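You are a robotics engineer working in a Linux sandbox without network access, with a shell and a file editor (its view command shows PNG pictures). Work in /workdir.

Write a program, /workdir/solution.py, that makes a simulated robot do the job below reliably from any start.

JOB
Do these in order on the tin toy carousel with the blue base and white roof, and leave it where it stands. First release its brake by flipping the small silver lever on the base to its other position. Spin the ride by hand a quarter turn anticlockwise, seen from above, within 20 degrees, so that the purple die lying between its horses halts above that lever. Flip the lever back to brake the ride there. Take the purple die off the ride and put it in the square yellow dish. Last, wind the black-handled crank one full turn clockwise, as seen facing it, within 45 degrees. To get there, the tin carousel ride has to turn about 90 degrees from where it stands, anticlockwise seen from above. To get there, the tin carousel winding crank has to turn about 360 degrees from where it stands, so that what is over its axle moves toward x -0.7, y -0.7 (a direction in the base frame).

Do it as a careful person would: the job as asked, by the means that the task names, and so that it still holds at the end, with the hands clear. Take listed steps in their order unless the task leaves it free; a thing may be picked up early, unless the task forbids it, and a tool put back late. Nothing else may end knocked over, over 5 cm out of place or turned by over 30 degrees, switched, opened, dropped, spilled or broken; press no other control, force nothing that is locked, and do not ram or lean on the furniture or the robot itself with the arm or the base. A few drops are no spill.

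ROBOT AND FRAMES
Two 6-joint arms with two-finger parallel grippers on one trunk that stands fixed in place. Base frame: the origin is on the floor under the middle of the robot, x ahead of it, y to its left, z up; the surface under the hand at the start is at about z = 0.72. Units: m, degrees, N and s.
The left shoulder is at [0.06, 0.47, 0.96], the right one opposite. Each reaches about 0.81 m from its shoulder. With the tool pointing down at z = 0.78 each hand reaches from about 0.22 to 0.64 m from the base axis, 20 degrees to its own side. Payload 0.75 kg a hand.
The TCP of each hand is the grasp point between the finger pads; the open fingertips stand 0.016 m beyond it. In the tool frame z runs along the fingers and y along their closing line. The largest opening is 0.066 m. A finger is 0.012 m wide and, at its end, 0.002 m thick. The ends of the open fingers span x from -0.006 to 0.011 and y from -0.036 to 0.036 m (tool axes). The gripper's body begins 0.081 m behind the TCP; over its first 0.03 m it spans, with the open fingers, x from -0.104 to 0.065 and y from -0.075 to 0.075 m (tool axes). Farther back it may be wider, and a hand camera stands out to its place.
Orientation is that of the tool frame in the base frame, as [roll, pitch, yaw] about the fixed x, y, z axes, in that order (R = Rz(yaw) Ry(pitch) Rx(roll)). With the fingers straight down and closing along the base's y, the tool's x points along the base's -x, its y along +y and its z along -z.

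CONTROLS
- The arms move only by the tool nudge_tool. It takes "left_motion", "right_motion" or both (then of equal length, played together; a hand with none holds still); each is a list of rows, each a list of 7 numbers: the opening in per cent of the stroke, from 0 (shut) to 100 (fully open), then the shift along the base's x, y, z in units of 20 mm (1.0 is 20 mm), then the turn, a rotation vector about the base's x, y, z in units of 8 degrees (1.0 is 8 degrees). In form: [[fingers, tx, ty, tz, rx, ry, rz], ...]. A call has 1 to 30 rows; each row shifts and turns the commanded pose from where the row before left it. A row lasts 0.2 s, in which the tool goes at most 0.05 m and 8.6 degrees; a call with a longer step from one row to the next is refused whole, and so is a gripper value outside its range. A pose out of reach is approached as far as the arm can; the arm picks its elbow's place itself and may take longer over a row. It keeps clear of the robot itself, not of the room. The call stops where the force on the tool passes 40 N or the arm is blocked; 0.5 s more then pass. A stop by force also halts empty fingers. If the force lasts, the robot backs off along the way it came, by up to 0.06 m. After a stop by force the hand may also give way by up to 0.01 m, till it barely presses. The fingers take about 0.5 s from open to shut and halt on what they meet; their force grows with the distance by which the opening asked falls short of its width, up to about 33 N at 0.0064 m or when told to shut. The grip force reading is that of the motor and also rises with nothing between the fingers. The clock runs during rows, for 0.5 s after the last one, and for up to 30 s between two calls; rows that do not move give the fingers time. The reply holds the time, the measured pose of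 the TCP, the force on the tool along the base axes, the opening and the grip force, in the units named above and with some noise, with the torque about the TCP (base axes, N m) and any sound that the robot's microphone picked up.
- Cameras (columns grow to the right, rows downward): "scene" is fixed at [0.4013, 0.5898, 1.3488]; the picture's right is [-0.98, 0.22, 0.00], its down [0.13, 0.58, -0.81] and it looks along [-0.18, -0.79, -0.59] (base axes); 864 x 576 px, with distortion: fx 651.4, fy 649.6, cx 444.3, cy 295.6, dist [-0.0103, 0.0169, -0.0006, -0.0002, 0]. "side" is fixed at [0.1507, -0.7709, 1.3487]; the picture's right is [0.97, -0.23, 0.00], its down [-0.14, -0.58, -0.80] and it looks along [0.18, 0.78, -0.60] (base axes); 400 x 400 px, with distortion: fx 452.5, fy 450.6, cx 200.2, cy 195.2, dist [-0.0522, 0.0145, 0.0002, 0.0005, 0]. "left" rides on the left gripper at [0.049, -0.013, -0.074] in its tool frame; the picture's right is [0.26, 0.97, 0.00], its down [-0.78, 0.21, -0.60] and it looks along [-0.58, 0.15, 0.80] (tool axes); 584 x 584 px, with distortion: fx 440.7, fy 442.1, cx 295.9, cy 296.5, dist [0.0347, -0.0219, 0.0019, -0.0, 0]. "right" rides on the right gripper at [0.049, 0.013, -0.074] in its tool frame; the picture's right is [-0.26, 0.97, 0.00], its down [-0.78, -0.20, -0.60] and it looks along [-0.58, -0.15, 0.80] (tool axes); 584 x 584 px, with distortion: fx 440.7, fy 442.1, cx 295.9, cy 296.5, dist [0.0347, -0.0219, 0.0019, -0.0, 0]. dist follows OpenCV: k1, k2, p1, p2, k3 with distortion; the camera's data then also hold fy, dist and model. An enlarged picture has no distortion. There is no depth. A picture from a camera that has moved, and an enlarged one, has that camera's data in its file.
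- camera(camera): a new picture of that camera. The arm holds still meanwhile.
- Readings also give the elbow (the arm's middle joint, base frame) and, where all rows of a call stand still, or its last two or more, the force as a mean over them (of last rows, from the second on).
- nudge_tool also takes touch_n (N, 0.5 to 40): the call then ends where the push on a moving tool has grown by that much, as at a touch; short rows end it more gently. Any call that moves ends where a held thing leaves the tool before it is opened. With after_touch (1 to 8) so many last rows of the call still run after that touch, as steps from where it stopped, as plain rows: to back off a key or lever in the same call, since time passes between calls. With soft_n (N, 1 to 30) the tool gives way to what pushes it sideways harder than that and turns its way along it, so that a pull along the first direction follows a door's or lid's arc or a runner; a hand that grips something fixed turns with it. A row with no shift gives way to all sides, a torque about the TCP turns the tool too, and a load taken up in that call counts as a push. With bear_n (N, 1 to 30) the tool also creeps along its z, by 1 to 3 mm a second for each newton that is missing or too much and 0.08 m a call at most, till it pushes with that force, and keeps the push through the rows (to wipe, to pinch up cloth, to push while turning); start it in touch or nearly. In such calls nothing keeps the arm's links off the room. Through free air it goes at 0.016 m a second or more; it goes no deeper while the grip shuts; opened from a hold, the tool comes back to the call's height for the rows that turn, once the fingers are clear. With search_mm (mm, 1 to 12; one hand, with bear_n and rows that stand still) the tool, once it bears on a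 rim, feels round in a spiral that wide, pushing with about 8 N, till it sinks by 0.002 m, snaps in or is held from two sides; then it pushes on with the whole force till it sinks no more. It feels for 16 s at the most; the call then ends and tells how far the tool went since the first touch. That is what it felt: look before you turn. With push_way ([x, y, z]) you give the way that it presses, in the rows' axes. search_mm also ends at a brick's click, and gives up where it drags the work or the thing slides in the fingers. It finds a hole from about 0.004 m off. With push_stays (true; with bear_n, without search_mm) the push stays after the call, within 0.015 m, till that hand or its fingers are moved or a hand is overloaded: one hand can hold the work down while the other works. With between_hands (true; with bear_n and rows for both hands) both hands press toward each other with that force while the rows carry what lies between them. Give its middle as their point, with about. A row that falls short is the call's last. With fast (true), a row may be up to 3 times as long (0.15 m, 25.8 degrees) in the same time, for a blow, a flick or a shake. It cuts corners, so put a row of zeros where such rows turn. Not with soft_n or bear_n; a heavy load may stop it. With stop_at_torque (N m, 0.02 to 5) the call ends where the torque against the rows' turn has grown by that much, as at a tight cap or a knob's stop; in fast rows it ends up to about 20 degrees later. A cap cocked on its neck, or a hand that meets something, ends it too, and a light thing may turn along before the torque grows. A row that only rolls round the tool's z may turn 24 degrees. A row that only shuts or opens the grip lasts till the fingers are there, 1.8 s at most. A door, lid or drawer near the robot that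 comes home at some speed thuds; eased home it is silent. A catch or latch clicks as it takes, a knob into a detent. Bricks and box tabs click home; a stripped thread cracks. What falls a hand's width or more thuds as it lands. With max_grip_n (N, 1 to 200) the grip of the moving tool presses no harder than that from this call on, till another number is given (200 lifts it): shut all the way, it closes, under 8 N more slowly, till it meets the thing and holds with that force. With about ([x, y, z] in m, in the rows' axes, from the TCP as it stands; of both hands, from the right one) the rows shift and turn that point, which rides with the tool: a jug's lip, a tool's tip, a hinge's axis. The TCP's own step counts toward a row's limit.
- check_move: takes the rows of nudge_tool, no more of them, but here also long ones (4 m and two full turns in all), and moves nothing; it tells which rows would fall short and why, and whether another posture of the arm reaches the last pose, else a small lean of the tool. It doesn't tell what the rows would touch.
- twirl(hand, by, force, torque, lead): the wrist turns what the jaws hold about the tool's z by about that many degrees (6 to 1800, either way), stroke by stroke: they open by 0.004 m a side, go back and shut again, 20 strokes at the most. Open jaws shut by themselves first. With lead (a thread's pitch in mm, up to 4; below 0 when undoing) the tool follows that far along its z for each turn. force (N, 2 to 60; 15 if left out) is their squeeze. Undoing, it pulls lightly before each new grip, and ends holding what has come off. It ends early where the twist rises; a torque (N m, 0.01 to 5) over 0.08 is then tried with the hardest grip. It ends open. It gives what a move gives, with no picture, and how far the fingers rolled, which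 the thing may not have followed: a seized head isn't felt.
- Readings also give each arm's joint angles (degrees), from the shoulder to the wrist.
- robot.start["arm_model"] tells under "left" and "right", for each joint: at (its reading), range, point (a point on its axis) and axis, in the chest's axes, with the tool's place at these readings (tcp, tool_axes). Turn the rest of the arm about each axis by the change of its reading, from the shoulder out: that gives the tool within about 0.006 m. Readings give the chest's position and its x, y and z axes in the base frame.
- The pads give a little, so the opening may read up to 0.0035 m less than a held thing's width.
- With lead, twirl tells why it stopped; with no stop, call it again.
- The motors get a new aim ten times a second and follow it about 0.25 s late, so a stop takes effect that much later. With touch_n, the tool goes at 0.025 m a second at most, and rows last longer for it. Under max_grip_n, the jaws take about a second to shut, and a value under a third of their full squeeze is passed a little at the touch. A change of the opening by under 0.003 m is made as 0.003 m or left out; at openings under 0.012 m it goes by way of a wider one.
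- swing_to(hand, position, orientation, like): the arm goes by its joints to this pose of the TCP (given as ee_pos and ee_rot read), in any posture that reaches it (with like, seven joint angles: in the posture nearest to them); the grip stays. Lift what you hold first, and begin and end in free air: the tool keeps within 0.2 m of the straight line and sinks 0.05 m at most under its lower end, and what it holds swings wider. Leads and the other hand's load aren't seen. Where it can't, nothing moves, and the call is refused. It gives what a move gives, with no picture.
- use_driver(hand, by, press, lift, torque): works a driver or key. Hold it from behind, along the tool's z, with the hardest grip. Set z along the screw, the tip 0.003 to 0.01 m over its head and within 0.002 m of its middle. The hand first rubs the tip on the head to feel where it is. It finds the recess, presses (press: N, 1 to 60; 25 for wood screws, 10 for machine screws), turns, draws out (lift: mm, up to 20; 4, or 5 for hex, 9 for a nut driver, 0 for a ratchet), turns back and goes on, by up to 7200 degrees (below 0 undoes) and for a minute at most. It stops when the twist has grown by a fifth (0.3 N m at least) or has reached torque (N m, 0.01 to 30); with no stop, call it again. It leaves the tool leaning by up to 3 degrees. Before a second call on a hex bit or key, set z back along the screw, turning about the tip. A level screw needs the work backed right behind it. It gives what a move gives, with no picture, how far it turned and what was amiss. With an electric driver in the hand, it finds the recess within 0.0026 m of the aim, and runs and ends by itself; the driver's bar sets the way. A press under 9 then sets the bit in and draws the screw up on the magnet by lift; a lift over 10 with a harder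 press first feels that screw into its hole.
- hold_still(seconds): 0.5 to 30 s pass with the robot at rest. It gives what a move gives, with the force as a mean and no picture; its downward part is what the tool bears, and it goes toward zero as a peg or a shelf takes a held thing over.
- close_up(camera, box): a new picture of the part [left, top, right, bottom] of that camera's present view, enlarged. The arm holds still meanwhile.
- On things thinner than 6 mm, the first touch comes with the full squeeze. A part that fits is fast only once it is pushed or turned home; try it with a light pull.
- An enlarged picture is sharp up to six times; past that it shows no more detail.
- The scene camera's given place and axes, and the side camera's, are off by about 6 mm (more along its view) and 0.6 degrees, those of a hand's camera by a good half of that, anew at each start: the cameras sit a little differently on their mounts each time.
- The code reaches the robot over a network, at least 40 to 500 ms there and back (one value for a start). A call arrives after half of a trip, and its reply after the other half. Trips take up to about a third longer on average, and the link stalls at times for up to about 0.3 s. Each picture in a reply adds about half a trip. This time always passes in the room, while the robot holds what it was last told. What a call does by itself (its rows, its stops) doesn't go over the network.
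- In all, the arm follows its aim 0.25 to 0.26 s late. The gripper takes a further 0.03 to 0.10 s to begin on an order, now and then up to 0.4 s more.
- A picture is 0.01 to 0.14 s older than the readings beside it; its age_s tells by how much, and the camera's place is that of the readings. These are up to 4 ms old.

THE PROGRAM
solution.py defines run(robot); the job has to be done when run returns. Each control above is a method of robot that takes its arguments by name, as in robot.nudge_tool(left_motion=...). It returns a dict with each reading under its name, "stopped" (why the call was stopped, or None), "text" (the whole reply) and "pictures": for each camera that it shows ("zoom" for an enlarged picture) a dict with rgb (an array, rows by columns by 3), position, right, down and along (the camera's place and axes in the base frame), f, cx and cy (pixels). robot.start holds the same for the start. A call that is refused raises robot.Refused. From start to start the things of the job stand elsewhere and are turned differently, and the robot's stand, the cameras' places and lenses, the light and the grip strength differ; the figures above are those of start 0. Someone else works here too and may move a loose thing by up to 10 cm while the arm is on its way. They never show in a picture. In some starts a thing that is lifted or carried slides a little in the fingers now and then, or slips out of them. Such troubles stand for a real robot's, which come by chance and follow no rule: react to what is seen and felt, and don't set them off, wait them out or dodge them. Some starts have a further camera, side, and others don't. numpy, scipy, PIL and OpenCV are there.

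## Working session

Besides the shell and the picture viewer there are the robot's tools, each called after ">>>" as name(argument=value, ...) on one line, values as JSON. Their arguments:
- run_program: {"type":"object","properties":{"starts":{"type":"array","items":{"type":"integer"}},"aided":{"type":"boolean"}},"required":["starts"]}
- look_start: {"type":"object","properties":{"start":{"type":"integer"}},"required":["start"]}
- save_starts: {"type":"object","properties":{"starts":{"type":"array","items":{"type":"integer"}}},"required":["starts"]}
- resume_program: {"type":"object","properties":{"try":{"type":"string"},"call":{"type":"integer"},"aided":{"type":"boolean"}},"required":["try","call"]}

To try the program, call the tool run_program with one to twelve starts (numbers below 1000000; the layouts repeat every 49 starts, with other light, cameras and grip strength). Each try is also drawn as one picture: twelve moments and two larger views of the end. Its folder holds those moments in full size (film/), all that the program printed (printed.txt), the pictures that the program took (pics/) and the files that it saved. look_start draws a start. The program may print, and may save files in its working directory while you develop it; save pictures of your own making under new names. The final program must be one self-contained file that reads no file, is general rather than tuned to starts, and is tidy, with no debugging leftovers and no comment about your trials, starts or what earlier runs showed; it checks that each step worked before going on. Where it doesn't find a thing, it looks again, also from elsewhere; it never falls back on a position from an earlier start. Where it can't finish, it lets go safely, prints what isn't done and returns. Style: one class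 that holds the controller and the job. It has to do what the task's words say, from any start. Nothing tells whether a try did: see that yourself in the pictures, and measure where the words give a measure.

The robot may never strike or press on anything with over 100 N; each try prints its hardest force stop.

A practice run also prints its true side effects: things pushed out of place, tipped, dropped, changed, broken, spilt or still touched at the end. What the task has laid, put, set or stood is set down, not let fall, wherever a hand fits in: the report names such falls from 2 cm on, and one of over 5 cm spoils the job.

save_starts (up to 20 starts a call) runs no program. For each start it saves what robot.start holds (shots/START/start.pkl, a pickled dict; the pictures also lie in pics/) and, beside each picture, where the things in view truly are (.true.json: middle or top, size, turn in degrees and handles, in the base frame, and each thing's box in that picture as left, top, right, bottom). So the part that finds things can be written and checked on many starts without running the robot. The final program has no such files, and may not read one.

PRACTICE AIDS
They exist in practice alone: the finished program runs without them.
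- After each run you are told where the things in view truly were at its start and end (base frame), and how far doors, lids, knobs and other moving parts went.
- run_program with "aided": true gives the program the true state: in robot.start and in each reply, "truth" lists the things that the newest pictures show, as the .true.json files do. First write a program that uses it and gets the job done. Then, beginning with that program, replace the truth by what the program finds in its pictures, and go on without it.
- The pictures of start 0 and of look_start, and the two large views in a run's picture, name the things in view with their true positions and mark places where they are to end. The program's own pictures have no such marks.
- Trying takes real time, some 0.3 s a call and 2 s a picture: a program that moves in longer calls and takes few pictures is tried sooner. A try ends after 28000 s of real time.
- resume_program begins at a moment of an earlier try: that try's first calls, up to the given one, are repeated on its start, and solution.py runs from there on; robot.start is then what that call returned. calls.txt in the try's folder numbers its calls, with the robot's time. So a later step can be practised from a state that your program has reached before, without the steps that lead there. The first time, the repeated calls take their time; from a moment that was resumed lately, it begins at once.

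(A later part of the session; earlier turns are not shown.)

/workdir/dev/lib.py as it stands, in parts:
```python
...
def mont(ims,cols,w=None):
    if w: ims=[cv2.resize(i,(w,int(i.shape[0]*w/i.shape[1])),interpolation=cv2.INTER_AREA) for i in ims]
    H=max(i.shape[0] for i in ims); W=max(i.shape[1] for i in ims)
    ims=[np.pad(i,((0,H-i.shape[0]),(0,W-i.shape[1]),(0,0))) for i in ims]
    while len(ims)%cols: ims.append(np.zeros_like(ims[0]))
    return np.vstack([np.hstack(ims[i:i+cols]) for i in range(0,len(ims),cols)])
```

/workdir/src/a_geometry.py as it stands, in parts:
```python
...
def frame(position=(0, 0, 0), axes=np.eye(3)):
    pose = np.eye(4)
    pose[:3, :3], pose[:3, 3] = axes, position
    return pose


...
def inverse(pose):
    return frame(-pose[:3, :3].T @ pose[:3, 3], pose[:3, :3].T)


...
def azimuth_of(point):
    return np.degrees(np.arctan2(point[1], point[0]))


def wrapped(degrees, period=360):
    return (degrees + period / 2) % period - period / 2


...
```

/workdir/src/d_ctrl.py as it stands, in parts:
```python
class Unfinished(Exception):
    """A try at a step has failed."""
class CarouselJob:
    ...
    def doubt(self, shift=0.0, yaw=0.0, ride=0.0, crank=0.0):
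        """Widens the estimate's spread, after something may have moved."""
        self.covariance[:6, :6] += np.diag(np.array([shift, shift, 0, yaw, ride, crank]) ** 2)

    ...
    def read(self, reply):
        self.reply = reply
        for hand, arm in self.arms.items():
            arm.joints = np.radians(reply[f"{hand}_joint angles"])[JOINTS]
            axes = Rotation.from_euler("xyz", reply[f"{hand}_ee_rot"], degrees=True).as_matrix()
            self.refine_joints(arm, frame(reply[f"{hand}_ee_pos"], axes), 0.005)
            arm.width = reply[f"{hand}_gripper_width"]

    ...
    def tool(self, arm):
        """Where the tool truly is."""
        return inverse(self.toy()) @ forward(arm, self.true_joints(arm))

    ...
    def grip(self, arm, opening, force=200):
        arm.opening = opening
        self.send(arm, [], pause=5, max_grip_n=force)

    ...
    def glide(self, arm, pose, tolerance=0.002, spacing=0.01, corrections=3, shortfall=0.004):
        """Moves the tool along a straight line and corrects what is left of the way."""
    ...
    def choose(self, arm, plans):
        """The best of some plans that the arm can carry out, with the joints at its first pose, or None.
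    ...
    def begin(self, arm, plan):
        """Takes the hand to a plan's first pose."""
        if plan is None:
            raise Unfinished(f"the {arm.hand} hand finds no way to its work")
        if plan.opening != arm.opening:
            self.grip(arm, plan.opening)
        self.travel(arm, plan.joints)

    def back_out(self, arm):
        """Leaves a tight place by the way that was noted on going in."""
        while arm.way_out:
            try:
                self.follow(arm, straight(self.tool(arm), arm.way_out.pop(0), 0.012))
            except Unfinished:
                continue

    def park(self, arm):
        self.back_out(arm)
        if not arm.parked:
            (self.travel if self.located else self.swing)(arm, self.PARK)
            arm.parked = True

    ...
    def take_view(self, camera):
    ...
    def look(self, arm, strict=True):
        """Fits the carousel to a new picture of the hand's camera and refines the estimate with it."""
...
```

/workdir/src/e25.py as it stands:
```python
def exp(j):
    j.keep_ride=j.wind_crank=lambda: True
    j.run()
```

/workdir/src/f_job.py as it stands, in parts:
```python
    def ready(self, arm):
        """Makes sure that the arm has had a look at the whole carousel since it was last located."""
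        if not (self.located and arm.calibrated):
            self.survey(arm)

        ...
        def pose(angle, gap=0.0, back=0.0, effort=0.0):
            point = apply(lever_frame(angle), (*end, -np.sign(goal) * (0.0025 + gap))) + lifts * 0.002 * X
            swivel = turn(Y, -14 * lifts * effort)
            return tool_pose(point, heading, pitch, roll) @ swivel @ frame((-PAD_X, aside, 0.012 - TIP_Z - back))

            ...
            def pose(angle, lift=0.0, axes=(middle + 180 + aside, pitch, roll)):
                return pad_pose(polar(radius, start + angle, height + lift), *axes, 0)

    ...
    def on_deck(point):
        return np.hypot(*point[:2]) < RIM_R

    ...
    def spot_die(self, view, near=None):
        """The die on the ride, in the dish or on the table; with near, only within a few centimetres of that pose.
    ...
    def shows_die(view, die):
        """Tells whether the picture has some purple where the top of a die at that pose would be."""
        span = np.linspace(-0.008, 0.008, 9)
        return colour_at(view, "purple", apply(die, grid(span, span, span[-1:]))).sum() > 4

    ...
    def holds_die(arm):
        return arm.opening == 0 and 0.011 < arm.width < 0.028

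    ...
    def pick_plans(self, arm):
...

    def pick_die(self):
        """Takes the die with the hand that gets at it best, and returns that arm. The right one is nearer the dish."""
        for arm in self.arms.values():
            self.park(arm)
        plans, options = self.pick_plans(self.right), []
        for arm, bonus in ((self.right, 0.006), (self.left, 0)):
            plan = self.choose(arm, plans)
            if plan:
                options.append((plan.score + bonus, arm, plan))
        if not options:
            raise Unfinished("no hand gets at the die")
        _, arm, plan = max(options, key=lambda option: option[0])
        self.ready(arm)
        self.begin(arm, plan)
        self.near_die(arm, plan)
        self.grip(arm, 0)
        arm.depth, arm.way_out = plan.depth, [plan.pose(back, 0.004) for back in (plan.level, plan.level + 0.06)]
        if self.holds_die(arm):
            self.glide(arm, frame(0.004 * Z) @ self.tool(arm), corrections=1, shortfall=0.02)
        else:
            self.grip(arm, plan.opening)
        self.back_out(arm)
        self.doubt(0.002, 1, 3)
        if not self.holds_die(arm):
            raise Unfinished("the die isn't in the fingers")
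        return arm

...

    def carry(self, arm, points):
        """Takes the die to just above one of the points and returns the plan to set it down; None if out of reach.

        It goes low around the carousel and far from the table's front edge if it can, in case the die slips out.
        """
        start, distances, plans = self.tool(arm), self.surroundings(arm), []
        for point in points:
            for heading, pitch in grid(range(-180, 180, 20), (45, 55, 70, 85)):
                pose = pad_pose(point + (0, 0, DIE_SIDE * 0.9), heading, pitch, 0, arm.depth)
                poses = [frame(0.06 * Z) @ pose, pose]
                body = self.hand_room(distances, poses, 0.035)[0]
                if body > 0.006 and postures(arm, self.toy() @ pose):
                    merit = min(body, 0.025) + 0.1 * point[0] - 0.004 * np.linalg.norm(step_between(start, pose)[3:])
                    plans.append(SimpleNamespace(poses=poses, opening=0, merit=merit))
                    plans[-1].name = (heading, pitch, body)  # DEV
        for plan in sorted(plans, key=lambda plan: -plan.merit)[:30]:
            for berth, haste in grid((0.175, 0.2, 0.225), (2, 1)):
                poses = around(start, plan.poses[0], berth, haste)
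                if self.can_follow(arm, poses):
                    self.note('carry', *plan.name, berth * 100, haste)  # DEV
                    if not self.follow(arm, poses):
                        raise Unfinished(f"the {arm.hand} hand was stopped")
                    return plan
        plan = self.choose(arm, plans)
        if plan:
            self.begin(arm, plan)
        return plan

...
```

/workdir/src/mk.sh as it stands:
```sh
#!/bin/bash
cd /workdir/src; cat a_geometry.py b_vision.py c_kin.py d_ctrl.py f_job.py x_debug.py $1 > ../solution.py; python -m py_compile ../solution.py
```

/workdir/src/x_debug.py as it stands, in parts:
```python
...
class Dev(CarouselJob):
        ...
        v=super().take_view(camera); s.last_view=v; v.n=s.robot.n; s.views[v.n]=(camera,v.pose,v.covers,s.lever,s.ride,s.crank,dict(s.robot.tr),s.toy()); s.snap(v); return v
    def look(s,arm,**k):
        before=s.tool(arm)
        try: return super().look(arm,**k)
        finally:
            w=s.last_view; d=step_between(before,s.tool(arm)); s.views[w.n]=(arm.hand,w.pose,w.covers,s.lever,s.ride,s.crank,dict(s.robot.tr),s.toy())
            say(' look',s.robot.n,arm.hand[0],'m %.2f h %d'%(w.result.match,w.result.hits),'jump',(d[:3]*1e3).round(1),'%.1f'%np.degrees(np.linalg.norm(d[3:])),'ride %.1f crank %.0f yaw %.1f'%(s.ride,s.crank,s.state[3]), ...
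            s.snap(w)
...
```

>>> resume_program(try="055_start507", call=151)

```text
start 507: the program ran to its end; ended at 281 s after 5 calls; force stops 0; side effects: none; picture: runs/058_start507/film.png
truly, at the start (base frame, m): tin carousel brake lever middle [0.38, 0.051, 0.763], turned to -0.0 degrees (shut 0.0, open 50.0); tin carousel ride middle [0.52, 0.05, 0.95], turned to 0.0 degrees (shut 0.0, open 360.0); game die middle [0.51, 0.074, 0.843], turned -145.0 degrees; finished badge dish middle [0.387, -0.341, 0.732], turned 43.0 degrees; tin carousel winding crank middle [0.404, 0.166, 0.744], turned to -0.0 degrees (shut 0.0, open 360.0); tin carousel middle [0.52, 0.05, 0.773], turned -135.0 degrees
truly, at the end (base frame, m): tin carousel brake lever middle [0.371, 0.063, 0.763], turned to -0.0 degrees (shut 0.0, open 50.0); tin carousel ride middle [0.511, 0.061, 0.95], turned to 85.3 degrees (shut 0.0, open 360.0); game die middle [0.494, 0.045, 0.843], turned -40.0 degrees; finished badge dish middle [0.387, -0.341, 0.732], turned 43.0 degrees; tin carousel winding crank middle [0.395, 0.178, 0.744], turned to -0.0 degrees (shut 0.0, open 360.0); tin carousel middle [0.511, 0.061, 0.773], turned -135.0 degrees; toy truck middle [0.78, 0.12, 0.837], turned 8.0 degrees; toy van middle [0.78, -0.13, 0.839], turned 8.0 degrees; toy van middle [0.78, 0.245, 0.839], turned -7.0 degrees; toy truck middle [0.78, -0.255, 0.837], turned 4.0 degrees; duck figurine middle [0.888, -0.041, 0.959], turned -83.0 degrees; cat figurine middle [0.89, 0.065, 0.965], turned -75.0 degrees; horse figurine middle [0.883, 0.17, 0.976], turned -94.0 degrees; trophy cup middle [0.89, -0.145, 0.963], turned -80.0 degrees
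truly, parts that move: tin carousel brake lever turns from 0 (shut) to 50 (open) degrees: -0 at the start, -0 to -0 on the way, -0 at the end; tin carousel ride turns from 0 (shut) to 360 (open) degrees: 0 at the start, 0 to 99.1 on the way, 85.3 at the end; tin carousel winding crank turns from 0 (shut) to 360 (open) degrees: -0 at the start, -0 to -0 on the way, -0 at the end
0.0 6.3 [0.4855, 0.0213, 0.8381]
0.0 6.6 [0.4855, 0.0213, 0.8381]
0.0 6.8 [0.4855, 0.0213, 0.8381]
```

```bash
cd /workdir/dev; python - <<'E'
from lib import *
fs=sorted(glob.glob('/workdir/runs/057_start10/pics/*left.png'))[-2:]+sorted(glob.glob('/workdir/runs/058_start507/pics/*right.png'))[-2:]+sorted(glob.glob('/workdir/runs/056_start507/pics/*left.png'))[-1:]
print(fs, glob.glob('/workdir/runs/057_start10/pics/*'))
cv2.imwrite('o.png',mont([cv2.imread(f) for f in fs],2))
E
```

```text
['/workdir/runs/057_start10/pics/085_left.png', '/workdir/runs/057_start10/pics/090_left.png', '/workdir/runs/058_start507/pics/188_right.png', '/workdir/runs/058_start507/pics/192_right.png', '/workdir/runs/056_start507/pics/154_left.png'] ['/workdir/runs/057_start10/pics/085_left.json', '/workdir/runs/057_start10/pics/090_left.png', '/workdir/runs/057_start10/pics/085_left.png', '/workdir/runs/057_start10/pics/090_left.json']
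```

View /workdir/dev/o.png

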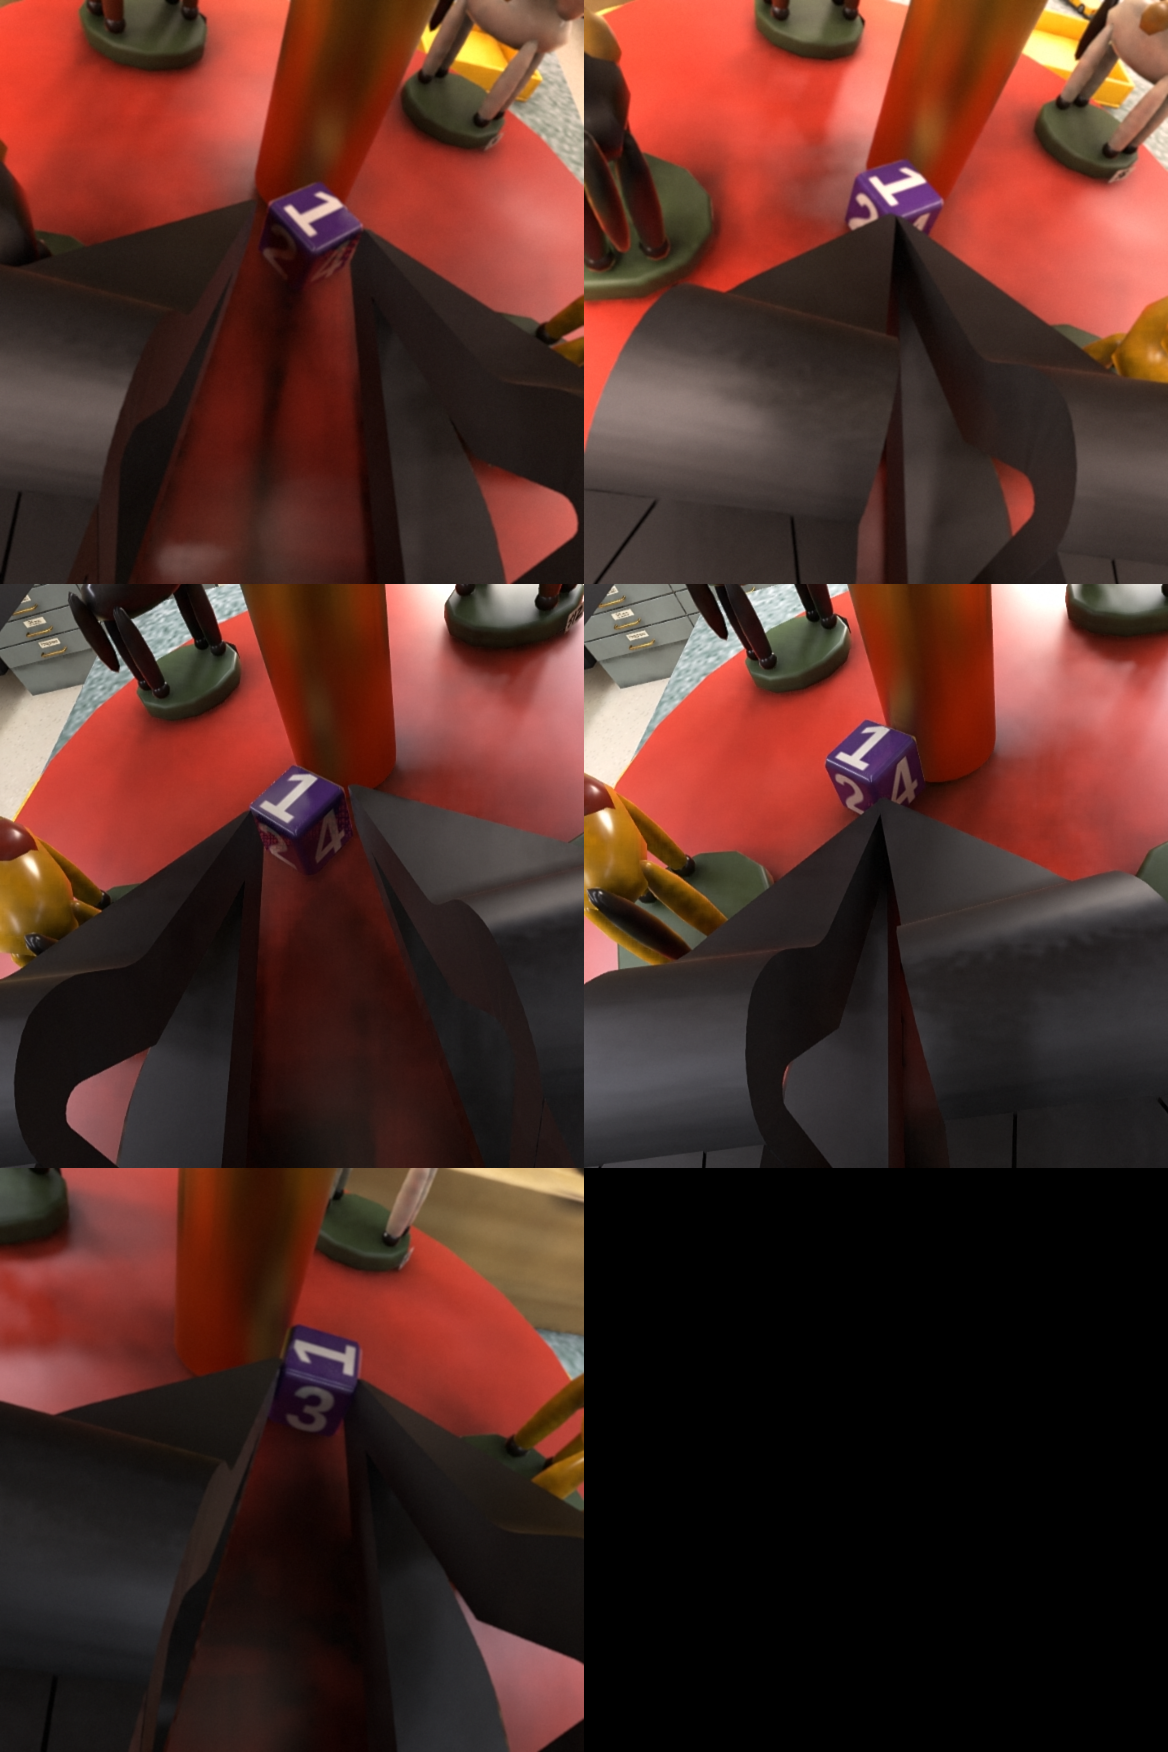

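```bash
cd /workdir/dev; cat > t90.py <<'E'
import glob,re,numpy as np
out=[]
for f in sorted(glob.glob('/workdir/runs/0[3-5]*/trace.txt')):
    L=open(f).read().split('\n'); last=None; planned=None
    for l in L:
        m=re.match(r'\s+die (\d+) \[(.*?)\] yaw (\d+) sc (\S+)',l)
        if m:
            d=np.r_[list(map(float,m[2].split())),float(m[3])]
            if planned is not None:
                out.append((abs((d[3]-planned[3]+45)%90-45),round(np.linalg.norm((d-planned)[:3]),1),d[2],f.split('/')[-2],m[1])); planned=None
            last=d
        elif re.match(r'\s+plan [lr] \d+ \S+ \[(\s*\S+){6}\s*\] merit',l) and len(l.split('[')[1].split(']')[0].split())==6: planned=last
        elif 'SETBACK' in l or 'STEP' in l: planned=None
print(len(out))
for o in sorted(out)[::-1][:16]: print(o)
print()
for o in sorted(out,key=lambda o:-o[1])[:10]: print(o)
E
python t90.py; cat ../src/b_vision.py | sed -n '/^def spot/,$p'
```

```text
82
(np.float64(43.0), np.float64(2.8), np.float64(122.8), '049_start10', '62')
(np.float64(36.0), np.float64(6.1), np.float64(122.8), '055_start507', '139')
(np.float64(35.0), np.float64(11.7), np.float64(122.8), '049_start10', '134')
(np.float64(18.0), np.float64(0.7), np.float64(122.8), '049_start546', '31')
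(np.float64(12.0), np.float64(3.5), np.float64(122.8), '049_start10', '90')
(np.float64(8.0), np.float64(3.0), np.float64(122.8), '049_start515', '35')
(np.float64(8.0), np.float64(1.2), np.float64(122.8), '039_start250', '106')
(np.float64(7.0), np.float64(0.6), np.float64(122.8), '038_start232', '143')
(np.float64(6.0), np.float64(0.7), np.float64(122.8), '038_start201', '110')
(np.float64(6.0), np.float64(0.6), np.float64(122.8), '055_start507', '171')
(np.float64(6.0), np.float64(0.4), np.float64(122.8), '039_start232', '106')
(np.float64(5.0), np.float64(4.0), np.float64(9.0), '031_start164', '172')
(np.float64(5.0), np.float64(2.4), np.float64(9.0), '031_start164', '206')
(np.float64(5.0), np.float64(1.1), np.float64(9.0), '031_start152', '170')
(np.float64(4.0), np.float64(1.7), np.float64(122.8), '038_start213', '114')
(np.float64(4.0), np.float64(1.2), np.float64(122.8), '039_start233', '105')

(np.float64(0.0), np.float64(16.6), np.float64(9.0), '038_start201', '139')
(np.float64(35.0), np.float64(11.7), np.float64(122.8), '049_start10', '134')
(np.float64(36.0), np.float64(6.1), np.float64(122.8), '055_start507', '139')
(np.float64(0.0), np.float64(5.5), np.float64(9.0), '049_start515', '67')
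(np.float64(2.0), np.float64(4.8), np.float64(9.0), '038_start201', '154')
(np.float64(5.0), np.float64(4.0), np.float64(9.0), '031_start164', '172')
(np.float64(0.0), np.float64(4.0), np.float64(9.0), '049_start546', '84')
(np.float64(12.0), np.float64(3.5), np.float64(122.8), '049_start10', '90')
(np.float64(8.0), np.float64(3.0), np.float64(122.8), '049_start515', '35')
(np.float64(0.0), np.float64(3.0), np.float64(9.0), '049_start540', '67')
def spot(view, colour, corners, height, allowed, screens=(), least_share=0.25):
    """The pose of a square thing that lies flat at that height and at an allowed place, or None.

    How far a patch of its colour extends in each direction is compared with how far its corners would.
    """
    ways = np.array([polar(1, azimuth)[:2] for azimuth in range(0, 360, 10)])
    gap = int(np.clip(0.002 * view.focal[0] / (view.pose[2, 3] - height), 3, 15))

    def pose(values):
        return frame((*values[:2], height)) @ turn(Z, 1000 * values[2])

    def image(values):
        return project(view, apply(inverse(view.pose) @ pose(values), corners))

    def misses(values, seen=True):
        return ((image(values) @ ways.T).max(0) - extent) / tolerance * seen

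    best, best_score = None, 0.0
    for patch in patches(view, colour, gap, screens):
        ray = view.pose[:3, :3] @ np.r_[(patch[:, 0].mean(0) - view.centre) / view.focal, 1]
        depth = (height + corners[:, 2].mean() - view.pose[2, 3]) / min(ray[2], -1e-3)
        guess = np.r_[(view.pose[:3, 3] + depth * ray)[:2], 0]
        area = cv2.contourArea(cv2.convexHull(np.float32(image(guess))))
        if depth < 0.03 or not allowed(pose(guess)[:3, 3]) or not least_share < cv2.contourArea(patch) / area < 1.5:
            continue
        extent, tolerance = (patch[:, 0] @ ways.T).max(0) + 0.8, 0.7 + 0.025 * np.sqrt(area)
        for yaw in (0, 0.022, 0.045, 0.067):
            values, seen = guess + (0, 0, yaw), True
            for _ in range(2):
                values = least_squares(misses, values, loss="cauchy", x_scale=0.01, args=(seen,), max_nfev=25).x
                seen = in_sight(view, apply(pose(values), corners), screens)[(image(values) @ ways.T).argmax(0)]
            miss = misses(values)
            score = np.sum(seen / (1 + miss ** 2)) / (0.5 * len(ways) + 0.5 * seen.sum())
            if miss.min() > -3 and score > max(best_score, 0.35):
                best, best_score = pose(values), score
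    view.score = best_score  # DEV
    return best
```

```bash
cd /workdir/src; cp f_job.py old/f_job_w9.py; python - <<'E'
s=open('f_job.py').read()
a=s.index("    def pick_die(self):"); b=s.index("    def carry(self, arm, points):")
s=s[:a]+'''    def choose_hand(self):
        """The arm that gets at the die best, and its plan. The right one is nearer the dish."""
        for arm in self.arms.values():
            self.park(arm)
        plans, options = self.pick_plans(self.right), []
        for arm, bonus in ((self.right, 0.006), (self.left, 0)):
            plan = self.choose(arm, plans)
            if plan:
                options.append((plan.score + bonus, arm, plan))
        if not options:
            raise Unfinished("no hand gets at the die")
        return max(options, key=lambda option: option[0])[1:]

    def watch_die(self, arm, strict):
        """Looks at the die from close by, and returns by how much that has shifted and turned its known pose."""
        self.doubt(ride=1.5)
        view = self.look(arm, strict) if self.on_deck(self.die[:3, 3]) else self.take_view(arm.hand)
        known, seen = self.die, self.spot_die(view, self.die)
        if seen is None and (strict or not self.shows_die(view, known)):
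            raise Unfinished("the die isn't where it was")
        self.die = known if seen is None else seen
        change = inverse(known) @ self.die
        return np.linalg.norm(change[:3, 3]), abs(wrapped(azimuth_of(change[:3, 0]), 90))

    def near_die(self, arm, plan):
        """Leads the fingers around the die, aiming anew at each stop. The horses may halt the last stretch early."""
        arm.way_out = [plan.poses[0]]
        for back, tolerance, corrections in ((max(plan.level, 0.04), 0.003, 3), (0.016, 0.0015, 3), (0, 0.003, 1)):
            self.glide(arm, plan.pose(back), tolerance, 0.005, corrections, 0.004 if back else 0.01)
            arm.way_out = [plan.pose(plan.level), plan.poses[0]]
            if self.watch_die(arm, strict=False)[0] > 0.012:
                raise Unfinished("the die has moved")
        self.glide(arm, plan.pose(0), spacing=0.004, corrections=1, shortfall=0.01)

    def pick_die(self):
        """Takes the die and returns the arm that holds it. The fingers shut gently first, lest it shoot away."""
        for _ in range(3):
            arm, plan = self.choose_hand()
            self.ready(arm)
            self.begin(arm, plan)
            shifted, turned = self.watch_die(arm, strict=True)
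            if shifted < 0.006 and turned < 10:
                break
        self.near_die(arm, plan)
        self.grip(arm, 0, force=2)
        self.grip(arm, 0)
        arm.depth, arm.way_out = plan.depth, [plan.pose(back, 0.004) for back in (plan.level, plan.level + 0.06)]
        if self.holds_die(arm):
            self.glide(arm, frame(0.004 * Z) @ self.tool(arm), corrections=1, shortfall=0.02)
        else:
            self.grip(arm, arm.width + 0.006)
        self.back_out(arm)
        self.doubt(0.002, 1, 3)
        if not self.holds_die(arm):
            raise Unfinished("the die isn't in the fingers")
        return arm

'''+s[b:]
open('f_job.py','w').write(s)
E
./mk.sh e25.py; python -c "print([ (s,s%49) for s in (66,115,311,360,409,569,571,576,578,580,582,558)])"
```

```text
[(66, 17), (115, 17), (311, 17), (360, 17), (409, 17), (569, 30), (571, 32), (576, 37), (578, 39), (580, 41), (582, 43), (558, 19)]
```

>>> run_program(starts=[311,360,409,507,569,576], aided=true)

```text
start 311: the program crashed; ended at 170 s after 105 calls; force stops 0; side effects: none; picture: runs/059_start311/film.png
truly, at the start (base frame, m): tin carousel brake lever middle [0.38, 0.051, 0.763], turned to -0.0 degrees (shut 0.0, open 50.0); tin carousel ride middle [0.52, 0.05, 0.95], turned to 0.0 degrees (shut 0.0, open 360.0); game die middle [0.51, 0.074, 0.843], turned -145.0 degrees; finished badge dish middle [0.387, -0.341, 0.732], turned 43.0 degrees; tin carousel winding crank middle [0.404, 0.166, 0.744], turned to -0.0 degrees (shut 0.0, open 360.0); tin carousel middle [0.52, 0.05, 0.773], turned -135.0 degrees
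truly, at the end (base frame, m): tin carousel brake lever middle [0.381, 0.052, 0.763], turned to -0.0 degrees (shut 0.0, open 50.0); tin carousel ride middle [0.52, 0.05, 0.95], turned to 88.3 degrees (shut 0.0, open 360.0); game die middle [0.496, 0.041, 0.843], turned -56.0 degrees; finished badge dish middle [0.387, -0.341, 0.732], turned 43.0 degrees; tin carousel winding crank middle [0.404, 0.166, 0.744], turned to -0.0 degrees (shut 0.0, open 360.0); tin carousel middle [0.52, 0.05, 0.773], turned -135.0 degrees; toy truck middle [0.33, -0.51, 0.733], turned -140.0 degrees; toy robot middle [0.36, -0.67, 0.786], turned -90.0 degrees; soft dusting brush middle [0.48, -0.57, 0.74], turned -90.0 degrees
truly, parts that move: tin carousel brake lever turns from 0 (shut) to 50 (open) degrees: -0 at the start, -0 to 50 on the way, -0 at the end; tin carousel ride turns from 0 (shut) to 360 (open) degrees: 0 at the start, -1.2 to 88.9 on the way, 88.3 at the end; tin carousel winding crank turns from 0 (shut) to 360 (open) degrees: -0 at the start, -0 to -0 on the way, -0 at the end
cpu 26
Traceback (most recent call last):
  File "solution.py", line 1676, in run
    try: exp(j)
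         ~~~^^^
  File "solution.py", line 1680, in exp
    j.run()
    ~~~~~^^
  File "solution.py", line 1550, in run
    if not step():
           ~~~~^^
  File "solution.py", line 1462, in move_die
    self.deliver_die(self.pick_die())
                     ~~~~~~~~~~~~~^^
  File "solution.py", line 1375, in pick_die
    shifted, turned = self.watch_die(arm, strict=True)
                      ~~~~~~~~~~~~~~^^^^^^^^^^^^^^^^^^
  File "solution.py", line 1351, in watch_die
    view = self.look(arm, strict) if self.on_deck(self.die[:3, 3]) else self.take_view(arm.hand)
           ~~~~~~~~~^^^^^^^^^^^^^
TypeError: Dev.look() takes 2 positional arguments but 3 were given

start 360: the program crashed; ended at 210 s after 108 calls; force stops 0; side effects: none; picture: runs/059_start360/film.png
truly, at the start (base frame, m): tin carousel brake lever middle [0.38, 0.051, 0.763], turned to -0.0 degrees (shut 0.0, open 50.0); tin carousel ride middle [0.52, 0.05, 0.95], turned to -0.0 degrees (shut 0.0, open 360.0); game die middle [0.51, 0.074, 0.843], turned -145.0 degrees; finished badge dish middle [0.387, -0.341, 0.732], turned 43.0 degrees; tin carousel winding crank middle [0.404, 0.166, 0.744], turned to 0.0 degrees (shut 0.0, open 360.0); tin carousel middle [0.52, 0.05, 0.773], turned -135.0 degrees
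truly, at the end (base frame, m): tin carousel brake lever middle [0.381, 0.052, 0.763], turned to -0.0 degrees (shut 0.0, open 50.0); tin carousel ride middle [0.521, 0.051, 0.95], turned to 93.0 degrees (shut 0.0, open 360.0); game die middle [0.497, 0.039, 0.843], turned -52.0 degrees; finished badge dish middle [0.387, -0.341, 0.732], turned 43.0 degrees; tin carousel winding crank middle [0.405, 0.166, 0.744], turned to 0.0 degrees (shut 0.0, open 360.0); tin carousel middle [0.521, 0.051, 0.773], turned -135.0 degrees; toy truck middle [0.33, -0.51, 0.733], turned -140.0 degrees; toy car middle [0.78, -0.005, 0.835], turned 4.0 degrees; toy truck middle [0.78, 0.12, 0.837], turned 8.0 degrees; toy robot middle [0.36, -0.67, 0.786], turned -90.0 degrees; soft dusting brush middle [0.48, -0.57, 0.74], turned -90.0 degrees
truly, parts that move: tin carousel brake lever turns from 0 (shut) to 50 (open) degrees: -0 at the start, -0 to 50 on the way, -0 at the end; tin carousel ride turns from 0 (shut) to 360 (open) degrees: -0 at the start, -0.8 to 93 on the way, 93 at the end; tin carousel winding crank turns from 0 (shut) to 360 (open) degrees: 0 at the start, 0 to 0 on the way, 0 at the end
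cpu 31
Traceback (most recent call last):
  File "solution.py", line 1676, in run
    try: exp(j)
         ~~~^^^
  File "solution.py", line 1680, in exp
    j.run()
    ~~~~~^^
  File "solution.py", line 1550, in run
    if not step():
           ~~~~^^
  File "solution.py", line 1462, in move_die
    self.deliver_die(self.pick_die())
                     ~~~~~~~~~~~~~^^
  File "solution.py", line 1375, in pick_die
    shifted, turned = self.watch_die(arm, strict=True)
                      ~~~~~~~~~~~~~~^^^^^^^^^^^^^^^^^^
  File "solution.py", line 1351, in watch_die
    view = self.look(arm, strict) if self.on_deck(self.die[:3, 3]) else self.take_view(arm.hand)
           ~~~~~~~~~^^^^^^^^^^^^^
TypeError: Dev.look() takes 2 positional arguments but 3 were given

start 409: the program crashed; ended at 162 s after 106 calls; force stops 0; side effects: none; picture: runs/059_start409/film.png
truly, at the start (base frame, m): tin carousel brake lever middle [0.38, 0.051, 0.763], turned to -0.0 degrees (shut 0.0, open 50.0); tin carousel ride middle [0.52, 0.05, 0.95], turned to 0.0 degrees (shut 0.0, open 360.0); game die middle [0.51, 0.074, 0.843], turned -145.0 degrees; finished badge dish middle [0.387, -0.341, 0.732], turned 43.0 degrees; tin carousel winding crank middle [0.404, 0.166, 0.744], turned to -0.0 degrees (shut 0.0, open 360.0); tin carousel middle [0.52, 0.05, 0.773], turned -135.0 degrees
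truly, at the end (base frame, m): tin carousel brake lever middle [0.38, 0.051, 0.763], turned to -0.0 degrees (shut 0.0, open 50.0); tin carousel ride middle [0.52, 0.05, 0.95], turned to 88.5 degrees (shut 0.0, open 360.0); game die middle [0.496, 0.04, 0.843], turned -56.0 degrees; finished badge dish middle [0.387, -0.341, 0.732], turned 43.0 degrees; tin carousel winding crank middle [0.404, 0.166, 0.744], turned to 0.0 degrees (shut 0.0, open 360.0); tin carousel middle [0.52, 0.05, 0.773], turned -135.0 degrees; toy truck middle [0.33, -0.51, 0.733], turned -140.0 degrees; toy robot middle [0.36, -0.67, 0.786], turned -90.0 degrees; soft dusting brush middle [0.48, -0.57, 0.74], turned -90.0 degrees; toy van middle [0.78, 0.245, 0.839], turned -7.0 degrees
truly, parts that move: tin carousel brake lever turns from 0 (shut) to 50 (open) degrees: -0 at the start, -0 to 50 on the way, -0 at the end; tin carousel ride turns from 0 (shut) to 360 (open) degrees: 0 at the start, -1.5 to 89 on the way, 88.5 at the end; tin carousel winding crank turns from 0 (shut) to 360 (open) degrees: -0 at the start, -0 to -0 on the way, 0 at the end
cpu 25
Traceback (most recent call last):
  File "solution.py", line 1676, in run
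    try: exp(j)
         ~~~^^^
  File "solution.py", line 1680, in exp
    j.run()
    ~~~~~^^
  File "solution.py", line 1550, in run
    if not step():
           ~~~~^^
  File "solution.py", line 1462, in move_die
    self.deliver_die(self.pick_die())
                     ~~~~~~~~~~~~~^^
  File "solution.py", line 1375, in pick_die
    shifted, turned = self.watch_die(arm, strict=True)
                      ~~~~~~~~~~~~~~^^^^^^^^^^^^^^^^^^
  File "solution.py", line 1351, in watch_die
    view = self.look(arm, strict) if self.on_deck(self.die[:3, 3]) else self.take_view(arm.hand)
           ~~~~~~~~~^^^^^^^^^^^^^
TypeError: Dev.look() takes 2 positional arguments but 3 were given

start 507: the program crashed; ended at 191 s after 105 calls; force stops 0; side effects: none; picture: runs/059_start507/film.png
truly, at the start (base frame, m): tin carousel brake lever middle [0.38, 0.051, 0.763], turned to -0.0 degrees (shut 0.0, open 50.0); tin carousel ride middle [0.52, 0.05, 0.95], turned to 0.0 degrees (shut 0.0, open 360.0); game die middle [0.51, 0.074, 0.843], turned -145.0 degrees; finished badge dish middle [0.387, -0.341, 0.732], turned 43.0 degrees; tin carousel winding crank middle [0.404, 0.166, 0.744], turned to -0.0 degrees (shut 0.0, open 360.0); tin carousel middle [0.52, 0.05, 0.773], turned -135.0 degrees
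truly, at the end (base frame, m): tin carousel brake lever middle [0.38, 0.051, 0.763], turned to -0.0 degrees (shut 0.0, open 50.0); tin carousel ride middle [0.52, 0.05, 0.95], turned to 89.9 degrees (shut 0.0, open 360.0); game die middle [0.496, 0.04, 0.843], turned -55.0 degrees; finished badge dish middle [0.387, -0.341, 0.732], turned 43.0 degrees; tin carousel winding crank middle [0.404, 0.166, 0.744], turned to -0.0 degrees (shut 0.0, open 360.0); tin carousel middle [0.52, 0.05, 0.773], turned -135.0 degrees; toy truck middle [0.33, -0.51, 0.733], turned -140.0 degrees; toy truck middle [0.78, 0.12, 0.837], turned 8.0 degrees; toy robot middle [0.36, -0.67, 0.786], turned -90.0 degrees; soft dusting brush middle [0.48, -0.57, 0.74], turned -90.0 degrees; toy van middle [0.78, 0.245, 0.839], turned -7.0 degrees
truly, parts that move: tin carousel brake lever turns from 0 (shut) to 50 (open) degrees: -0 at the start, -0 to 50 on the way, -0 at the end; tin carousel ride turns from 0 (shut) to 360 (open) degrees: 0 at the start, -1.7 to 90.3 on the way, 89.9 at the end; tin carousel winding crank turns from 0 (shut) to 360 (open) degrees: -0 at the start, -0 to -0 on the way, -0 at the end
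cpu 26
Traceback (most recent call last):
  File "solution.py", line 1676, in run
    try: exp(j)
         ~~~^^^
  File "solution.py", line 1680, in exp
    j.run()
    ~~~~~^^
  File "solution.py", line 1550, in run
    if not step():
           ~~~~^^
  File "solution.py", line 1462, in move_die
    self.deliver_die(self.pick_die())
                     ~~~~~~~~~~~~~^^
  File "solution.py", line 1375, in pick_die
    shifted, turned = self.watch_die(arm, strict=True)
                      ~~~~~~~~~~~~~~^^^^^^^^^^^^^^^^^^
  File "solution.py", line 1351, in watch_die
    view = self.look(arm, strict) if self.on_deck(self.die[:3, 3]) else self.take_view(arm.hand)
           ~~~~~~~~~^^^^^^^^^^^^^
TypeError: Dev.look() takes 2 positional arguments but 3 were given

start 569: the program crashed; ended at 168 s after 106 calls; force stops 0; side effects: none; picture: runs/059_start569/film.png
truly, at the start (base frame, m): tin carousel brake lever middle [0.38, -0.049, 0.763], turned to -0.0 degrees (shut 0.0, open 50.0); tin carousel ride middle [0.52, -0.05, 0.95], turned to 0.0 degrees (shut 0.0, open 360.0); game die middle [0.518, -0.018, 0.843], turned -140.0 degrees; finished badge dish middle [0.469, -0.416, 0.732], turned -95.0 degrees; tin carousel winding crank middle [0.404, 0.066, 0.744], turned to -0.0 degrees (shut 0.0, open 360.0); tin carousel middle [0.52, -0.05, 0.773], turned -135.0 degrees
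truly, at the end (base frame, m): tin carousel brake lever middle [0.38, -0.048, 0.763], turned to 0.0 degrees (shut 0.0, open 50.0); tin carousel ride middle [0.52, -0.05, 0.95], turned to 86.4 degrees (shut 0.0, open 360.0); game die middle [0.488, -0.05, 0.843], turned -54.0 degrees; finished badge dish middle [0.469, -0.416, 0.732], turned -95.0 degrees; tin carousel winding crank middle [0.404, 0.066, 0.744], turned to 0.0 degrees (shut 0.0, open 360.0); tin carousel middle [0.52, -0.05, 0.773], turned -135.0 degrees; toy truck middle [0.78, 0.02, 0.837], turned 8.0 degrees; toy car middle [0.78, -0.105, 0.835], turned 4.0 degrees; toy van middle [0.78, 0.145, 0.839], turned -7.0 degrees
truly, parts that move: tin carousel brake lever turns from 0 (shut) to 50 (open) degrees: -0 at the start, -0 to 50 on the way, 0 at the end; tin carousel ride turns from 0 (shut) to 360 (open) degrees: 0 at the start, -0.6 to 86.4 on the way, 86.4 at the end; tin carousel winding crank turns from 0 (shut) to 360 (open) degrees: -0 at the start, -0 to -0 on the way, 0 at the end
cpu 28
Traceback (most recent call last):
  File "solution.py", line 1676, in run
    try: exp(j)
         ~~~^^^
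  File "solution.py", line 1680, in exp
    j.run()
    ~~~~~^^
  File "solution.py", line 1550, in run
    if not step():
           ~~~~^^
  File "solution.py", line 1462, in move_die
    self.deliver_die(self.pick_die())
                     ~~~~~~~~~~~~~^^
  File "solution.py", line 1375, in pick_die
    shifted, turned = self.watch_die(arm, strict=True)
                      ~~~~~~~~~~~~~~^^^^^^^^^^^^^^^^^^
  File "solution.py", line 1351, in watch_die
    view = self.look(arm, strict) if self.on_deck(self.die[:3, 3]) else self.take_view(arm.hand)
           ~~~~~~~~~^^^^^^^^^^^^^
TypeError: Dev.look() takes 2 positional arguments but 3 were given

start 576: the program crashed; ended at 187 s after 107 calls; force stops 0; side effects: none; picture: runs/059_start576/film.png
truly, at the start (base frame, m): tin carousel brake lever middle [0.38, 0.051, 0.763], turned to -0.0 degrees (shut 0.0, open 50.0); tin carousel ride middle [0.52, 0.05, 0.95], turned to 0.0 degrees (shut 0.0, open 360.0); game die middle [0.503, 0.08, 0.843], turned -42.0 degrees; finished badge dish middle [0.548, -0.294, 0.732], turned 129.0 degrees; tin carousel winding crank middle [0.404, 0.166, 0.744], turned to -0.0 degrees (shut 0.0, open 360.0); tin carousel middle [0.52, 0.05, 0.773], turned -135.0 degrees
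truly, at the end (base frame, m): tin carousel ride middle [0.52, 0.05, 0.95], turned to 88.7 degrees (shut 0.0, open 360.0); game die middle [0.49, 0.034, 0.843], turned 46.0 degrees; finished badge dish middle [0.548, -0.294, 0.732], turned 129.0 degrees; tin carousel winding crank middle [0.404, 0.166, 0.744], turned to -0.0 degrees (shut 0.0, open 360.0); tin carousel middle [0.52, 0.05, 0.773], turned -135.0 degrees; toy truck middle [0.33, -0.51, 0.733], turned -140.0 degrees; toy truck middle [0.78, 0.12, 0.837], turned 8.0 degrees; toy car middle [0.78, -0.005, 0.835], turned 4.0 degrees; toy robot middle [0.36, -0.67, 0.786], turned -90.0 degrees; toy van middle [0.78, 0.245, 0.839], turned -7.0 degrees; soft dusting brush middle [0.48, -0.57, 0.74], turned -90.0 degrees
truly, parts that move: tin carousel brake lever turns from 0 (shut) to 50 (open) degrees: -0 at the start, -0 to 50 on the way, -0 at the end; tin carousel ride turns from 0 (shut) to 360 (open) degrees: 0 at the start, -0.9 to 88.7 on the way, 88.7 at the end; tin carousel winding crank turns from 0 (shut) to 360 (open) degrees: -0 at the start, -0 to -0 on the way, -0 at the end
cpu 27
Traceback (most recent call last):
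  File "solution.py", line 1676, in run
    try: exp(j)
         ~~~^^^
  File "solution.py", line 1680, in exp
    j.run()
    ~~~~~^^
  File "solution.py", line 1550, in run
    if not step():
           ~~~~^^
  File "solution.py", line 1462, in move_die
    self.deliver_die(self.pick_die())
                     ~~~~~~~~~~~~~^^
  File "solution.py", line 1375, in pick_die
    shifted, turned = self.watch_die(arm, strict=True)
                      ~~~~~~~~~~~~~~^^^^^^^^^^^^^^^^^^
  File "solution.py", line 1351, in watch_die
    view = self.look(arm, strict) if self.on_deck(self.die[:3, 3]) else self.take_view(arm.hand)
           ~~~~~~~~~^^^^^^^^^^^^^
TypeError: Dev.look() takes 2 positional arguments but 3 were given
```

```bash
cd /workdir/src; sed -i 's/def look(s,arm,\*\*k):/def look(s,arm,*a,**k):/; s/super().look(arm,\*\*k)/super().look(arm,*a,**k)/' x_debug.py; grep -n "look(" x_debug.py; ./mk.sh e25.py
```

```text
38:    def look(s,arm,*a,**k):
40:        try: return super().look(arm,*a,**k)
```

>>> run_program(starts=[311,360,409,507], aided=true)

```text
start 311: the program ran to its end; ended at 278 s after 169 calls; force stops 0; side effects: none; picture: runs/060_start311/film.png
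truly, at the start (base frame, m): tin carousel brake lever middle [0.38, 0.051, 0.763], turned to -0.0 degrees (shut 0.0, open 50.0); tin carousel ride middle [0.52, 0.05, 0.95], turned to 0.0 degrees (shut 0.0, open 360.0); game die middle [0.51, 0.074, 0.843], turned -145.0 degrees; finished badge dish middle [0.387, -0.341, 0.732], turned 43.0 degrees; tin carousel winding crank middle [0.404, 0.166, 0.744], turned to -0.0 degrees (shut 0.0, open 360.0); tin carousel middle [0.52, 0.05, 0.773], turned -135.0 degrees
truly, at the end (base frame, m): tin carousel brake lever middle [0.384, 0.049, 0.763], turned to -0.0 degrees (shut 0.0, open 50.0); tin carousel ride middle [0.524, 0.049, 0.95], turned to 89.3 degrees (shut 0.0, open 360.0); game die middle [0.391, -0.343, 0.733], turned -78.0 degrees; finished badge dish middle [0.387, -0.341, 0.732], turned 43.0 degrees; tin carousel winding crank middle [0.408, 0.164, 0.744], turned to -0.0 degrees (shut 0.0, open 360.0); toy truck middle [0.33, -0.51, 0.733], turned -140.0 degrees; toy robot middle [0.36, -0.67, 0.786], turned -90.0 degrees; soft dusting brush middle [0.48, -0.57, 0.74], turned -90.0 degrees
truly, parts that move: tin carousel brake lever turns from 0 (shut) to 50 (open) degrees: -0 at the start, -0 to 50 on the way, -0 at the end; tin carousel ride turns from 0 (shut) to 360 (open) degrees: 0 at the start, -1.2 to 95.2 on the way, 89.3 at the end; tin carousel winding crank turns from 0 (shut) to 360 (open) degrees: -0 at the start, -0 to -0 on the way, -0 at the end
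The job is done.
cpu 41

start 360: the program ran to its end; ended at 353 s after 175 calls; force stops 0; side effects: none; picture: runs/060_start360/film.png
truly, at the start (base frame, m): tin carousel brake lever middle [0.38, 0.051, 0.763], turned to -0.0 degrees (shut 0.0, open 50.0); tin carousel ride middle [0.52, 0.05, 0.95], turned to -0.0 degrees (shut 0.0, open 360.0); game die middle [0.51, 0.074, 0.843], turned -145.0 degrees; finished badge dish middle [0.387, -0.341, 0.732], turned 43.0 degrees; tin carousel winding crank middle [0.404, 0.166, 0.744], turned to 0.0 degrees (shut 0.0, open 360.0); tin carousel middle [0.52, 0.05, 0.773], turned -135.0 degrees
truly, at the end (base frame, m): tin carousel brake lever middle [0.387, 0.052, 0.763], turned to -0.0 degrees (shut 0.0, open 50.0); tin carousel ride middle [0.527, 0.051, 0.95], turned to 90.6 degrees (shut 0.0, open 360.0); game die middle [0.513, 0.028, 0.843], turned -41.0 degrees; finished badge dish middle [0.387, -0.341, 0.732], turned 43.0 degrees; tin carousel winding crank middle [0.41, 0.166, 0.744], turned to -0.0 degrees (shut 0.0, open 360.0); toy truck middle [0.33, -0.51, 0.733], turned -140.0 degrees; toy robot middle [0.36, -0.67, 0.786], turned -90.0 degrees; soft dusting brush middle [0.48, -0.57, 0.74], turned -90.0 degrees
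truly, parts that move: tin carousel brake lever turns from 0 (shut) to 50 (open) degrees: -0 at the start, -0 to 50 on the way, -0 at the end; tin carousel ride turns from 0 (shut) to 360 (open) degrees: -0 at the start, -0.9 to 105.6 on the way, 90.6 at the end; tin carousel winding crank turns from 0 (shut) to 360 (open) degrees: 0 at the start, 0 to 0 on the way, -0 at the end
Setback in putting the die in the dish: the die isn't in the fingers
Setback in putting the die in the dish: no hand gets at the die
Setback in putting the die in the dish: no hand gets at the die
Setback in putting the die in the dish: no hand gets at the die
Setback in putting the die in the dish: no hand gets at the die
Setback in putting the die in the dish: no hand gets at the die
Not done: putting the die in the dish, checking the ride, winding the crank, checking the ride again
cpu 72

start 409: the program ran to its end; ended at 263 s after 166 calls; force stops 0; side effects: none; picture: runs/060_start409/film.png
truly, at the start (base frame, m): tin carousel brake lever middle [0.38, 0.051, 0.763], turned to -0.0 degrees (shut 0.0, open 50.0); tin carousel ride middle [0.52, 0.05, 0.95], turned to 0.0 degrees (shut 0.0, open 360.0); game die middle [0.51, 0.074, 0.843], turned -145.0 degrees; finished badge dish middle [0.387, -0.341, 0.732], turned 43.0 degrees; tin carousel winding crank middle [0.404, 0.166, 0.744], turned to -0.0 degrees (shut 0.0, open 360.0); tin carousel middle [0.52, 0.05, 0.773], turned -135.0 degrees
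truly, at the end (base frame, m): tin carousel brake lever middle [0.385, 0.05, 0.763], turned to -0.0 degrees (shut 0.0, open 50.0); tin carousel ride middle [0.525, 0.049, 0.95], turned to 90.9 degrees (shut 0.0, open 360.0); game die middle [0.388, -0.343, 0.733], turned -53.0 degrees; finished badge dish middle [0.387, -0.341, 0.732], turned 43.0 degrees; tin carousel winding crank middle [0.408, 0.165, 0.744], turned to -0.0 degrees (shut 0.0, open 360.0); toy truck middle [0.33, -0.51, 0.733], turned -140.0 degrees; toy robot middle [0.36, -0.67, 0.786], turned -90.0 degrees; soft dusting brush middle [0.48, -0.57, 0.74], turned -90.0 degrees
truly, parts that move: tin carousel brake lever turns from 0 (shut) to 50 (open) degrees: -0 at the start, -0 to 50 on the way, -0 at the end; tin carousel ride turns from 0 (shut) to 360 (open) degrees: 0 at the start, -1.6 to 98.7 on the way, 90.9 at the end; tin carousel winding crank turns from 0 (shut) to 360 (open) degrees: -0 at the start, -0 to -0 on the way, -0 at the end
The job is done.
cpu 40

start 507: the program ran to its end; ended at 405 s after 211 calls; force stops 0; side effects: none; picture: runs/060_start507/film.png
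truly, at the start (base frame, m): tin carousel brake lever middle [0.38, 0.051, 0.763], turned to -0.0 degrees (shut 0.0, open 50.0); tin carousel ride middle [0.52, 0.05, 0.95], turned to 0.0 degrees (shut 0.0, open 360.0); game die middle [0.51, 0.074, 0.843], turned -145.0 degrees; finished badge dish middle [0.387, -0.341, 0.732], turned 43.0 degrees; tin carousel winding crank middle [0.404, 0.166, 0.744], turned to -0.0 degrees (shut 0.0, open 360.0); tin carousel middle [0.52, 0.05, 0.773], turned -135.0 degrees
truly, at the end (base frame, m): tin carousel brake lever middle [0.387, 0.058, 0.763], turned to -0.0 degrees (shut 0.0, open 50.0); tin carousel ride middle [0.526, 0.06, 0.95], turned to 90.5 degrees (shut 0.0, open 360.0); game die middle [0.514, 0.037, 0.843], turned -33.0 degrees; finished badge dish middle [0.387, -0.341, 0.732], turned 43.0 degrees; tin carousel winding crank middle [0.408, 0.173, 0.744], turned to 0.0 degrees (shut 0.0, open 360.0); toy truck middle [0.33, -0.51, 0.733], turned -140.0 degrees; toy robot middle [0.36, -0.67, 0.786], turned -90.0 degrees
truly, parts that move: tin carousel brake lever turns from 0 (shut) to 50 (open) degrees: -0 at the start, -0 to 50 on the way, -0 at the end; tin carousel ride turns from 0 (shut) to 360 (open) degrees: 0 at the start, -1.2 to 106.6 on the way, 90.5 at the end; tin carousel winding crank turns from 0 (shut) to 360 (open) degrees: -0 at the start, -0 to -0 on the way, 0 at the end
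Setback in putting the die in the dish: the die isn't in the fingers
Setback in putting the die in the dish: no hand gets at the die
Setback in putting the die in the dish: no hand gets at the die
Setback in putting the die in the dish: no hand gets at the die
Setback in putting the die in the dish: no hand gets at the die
Setback in putting the die in the dish: the right hand is held back
Not done: putting the die in the dish, checking the ride, winding the crank, checking the ride again
cpu 77
```

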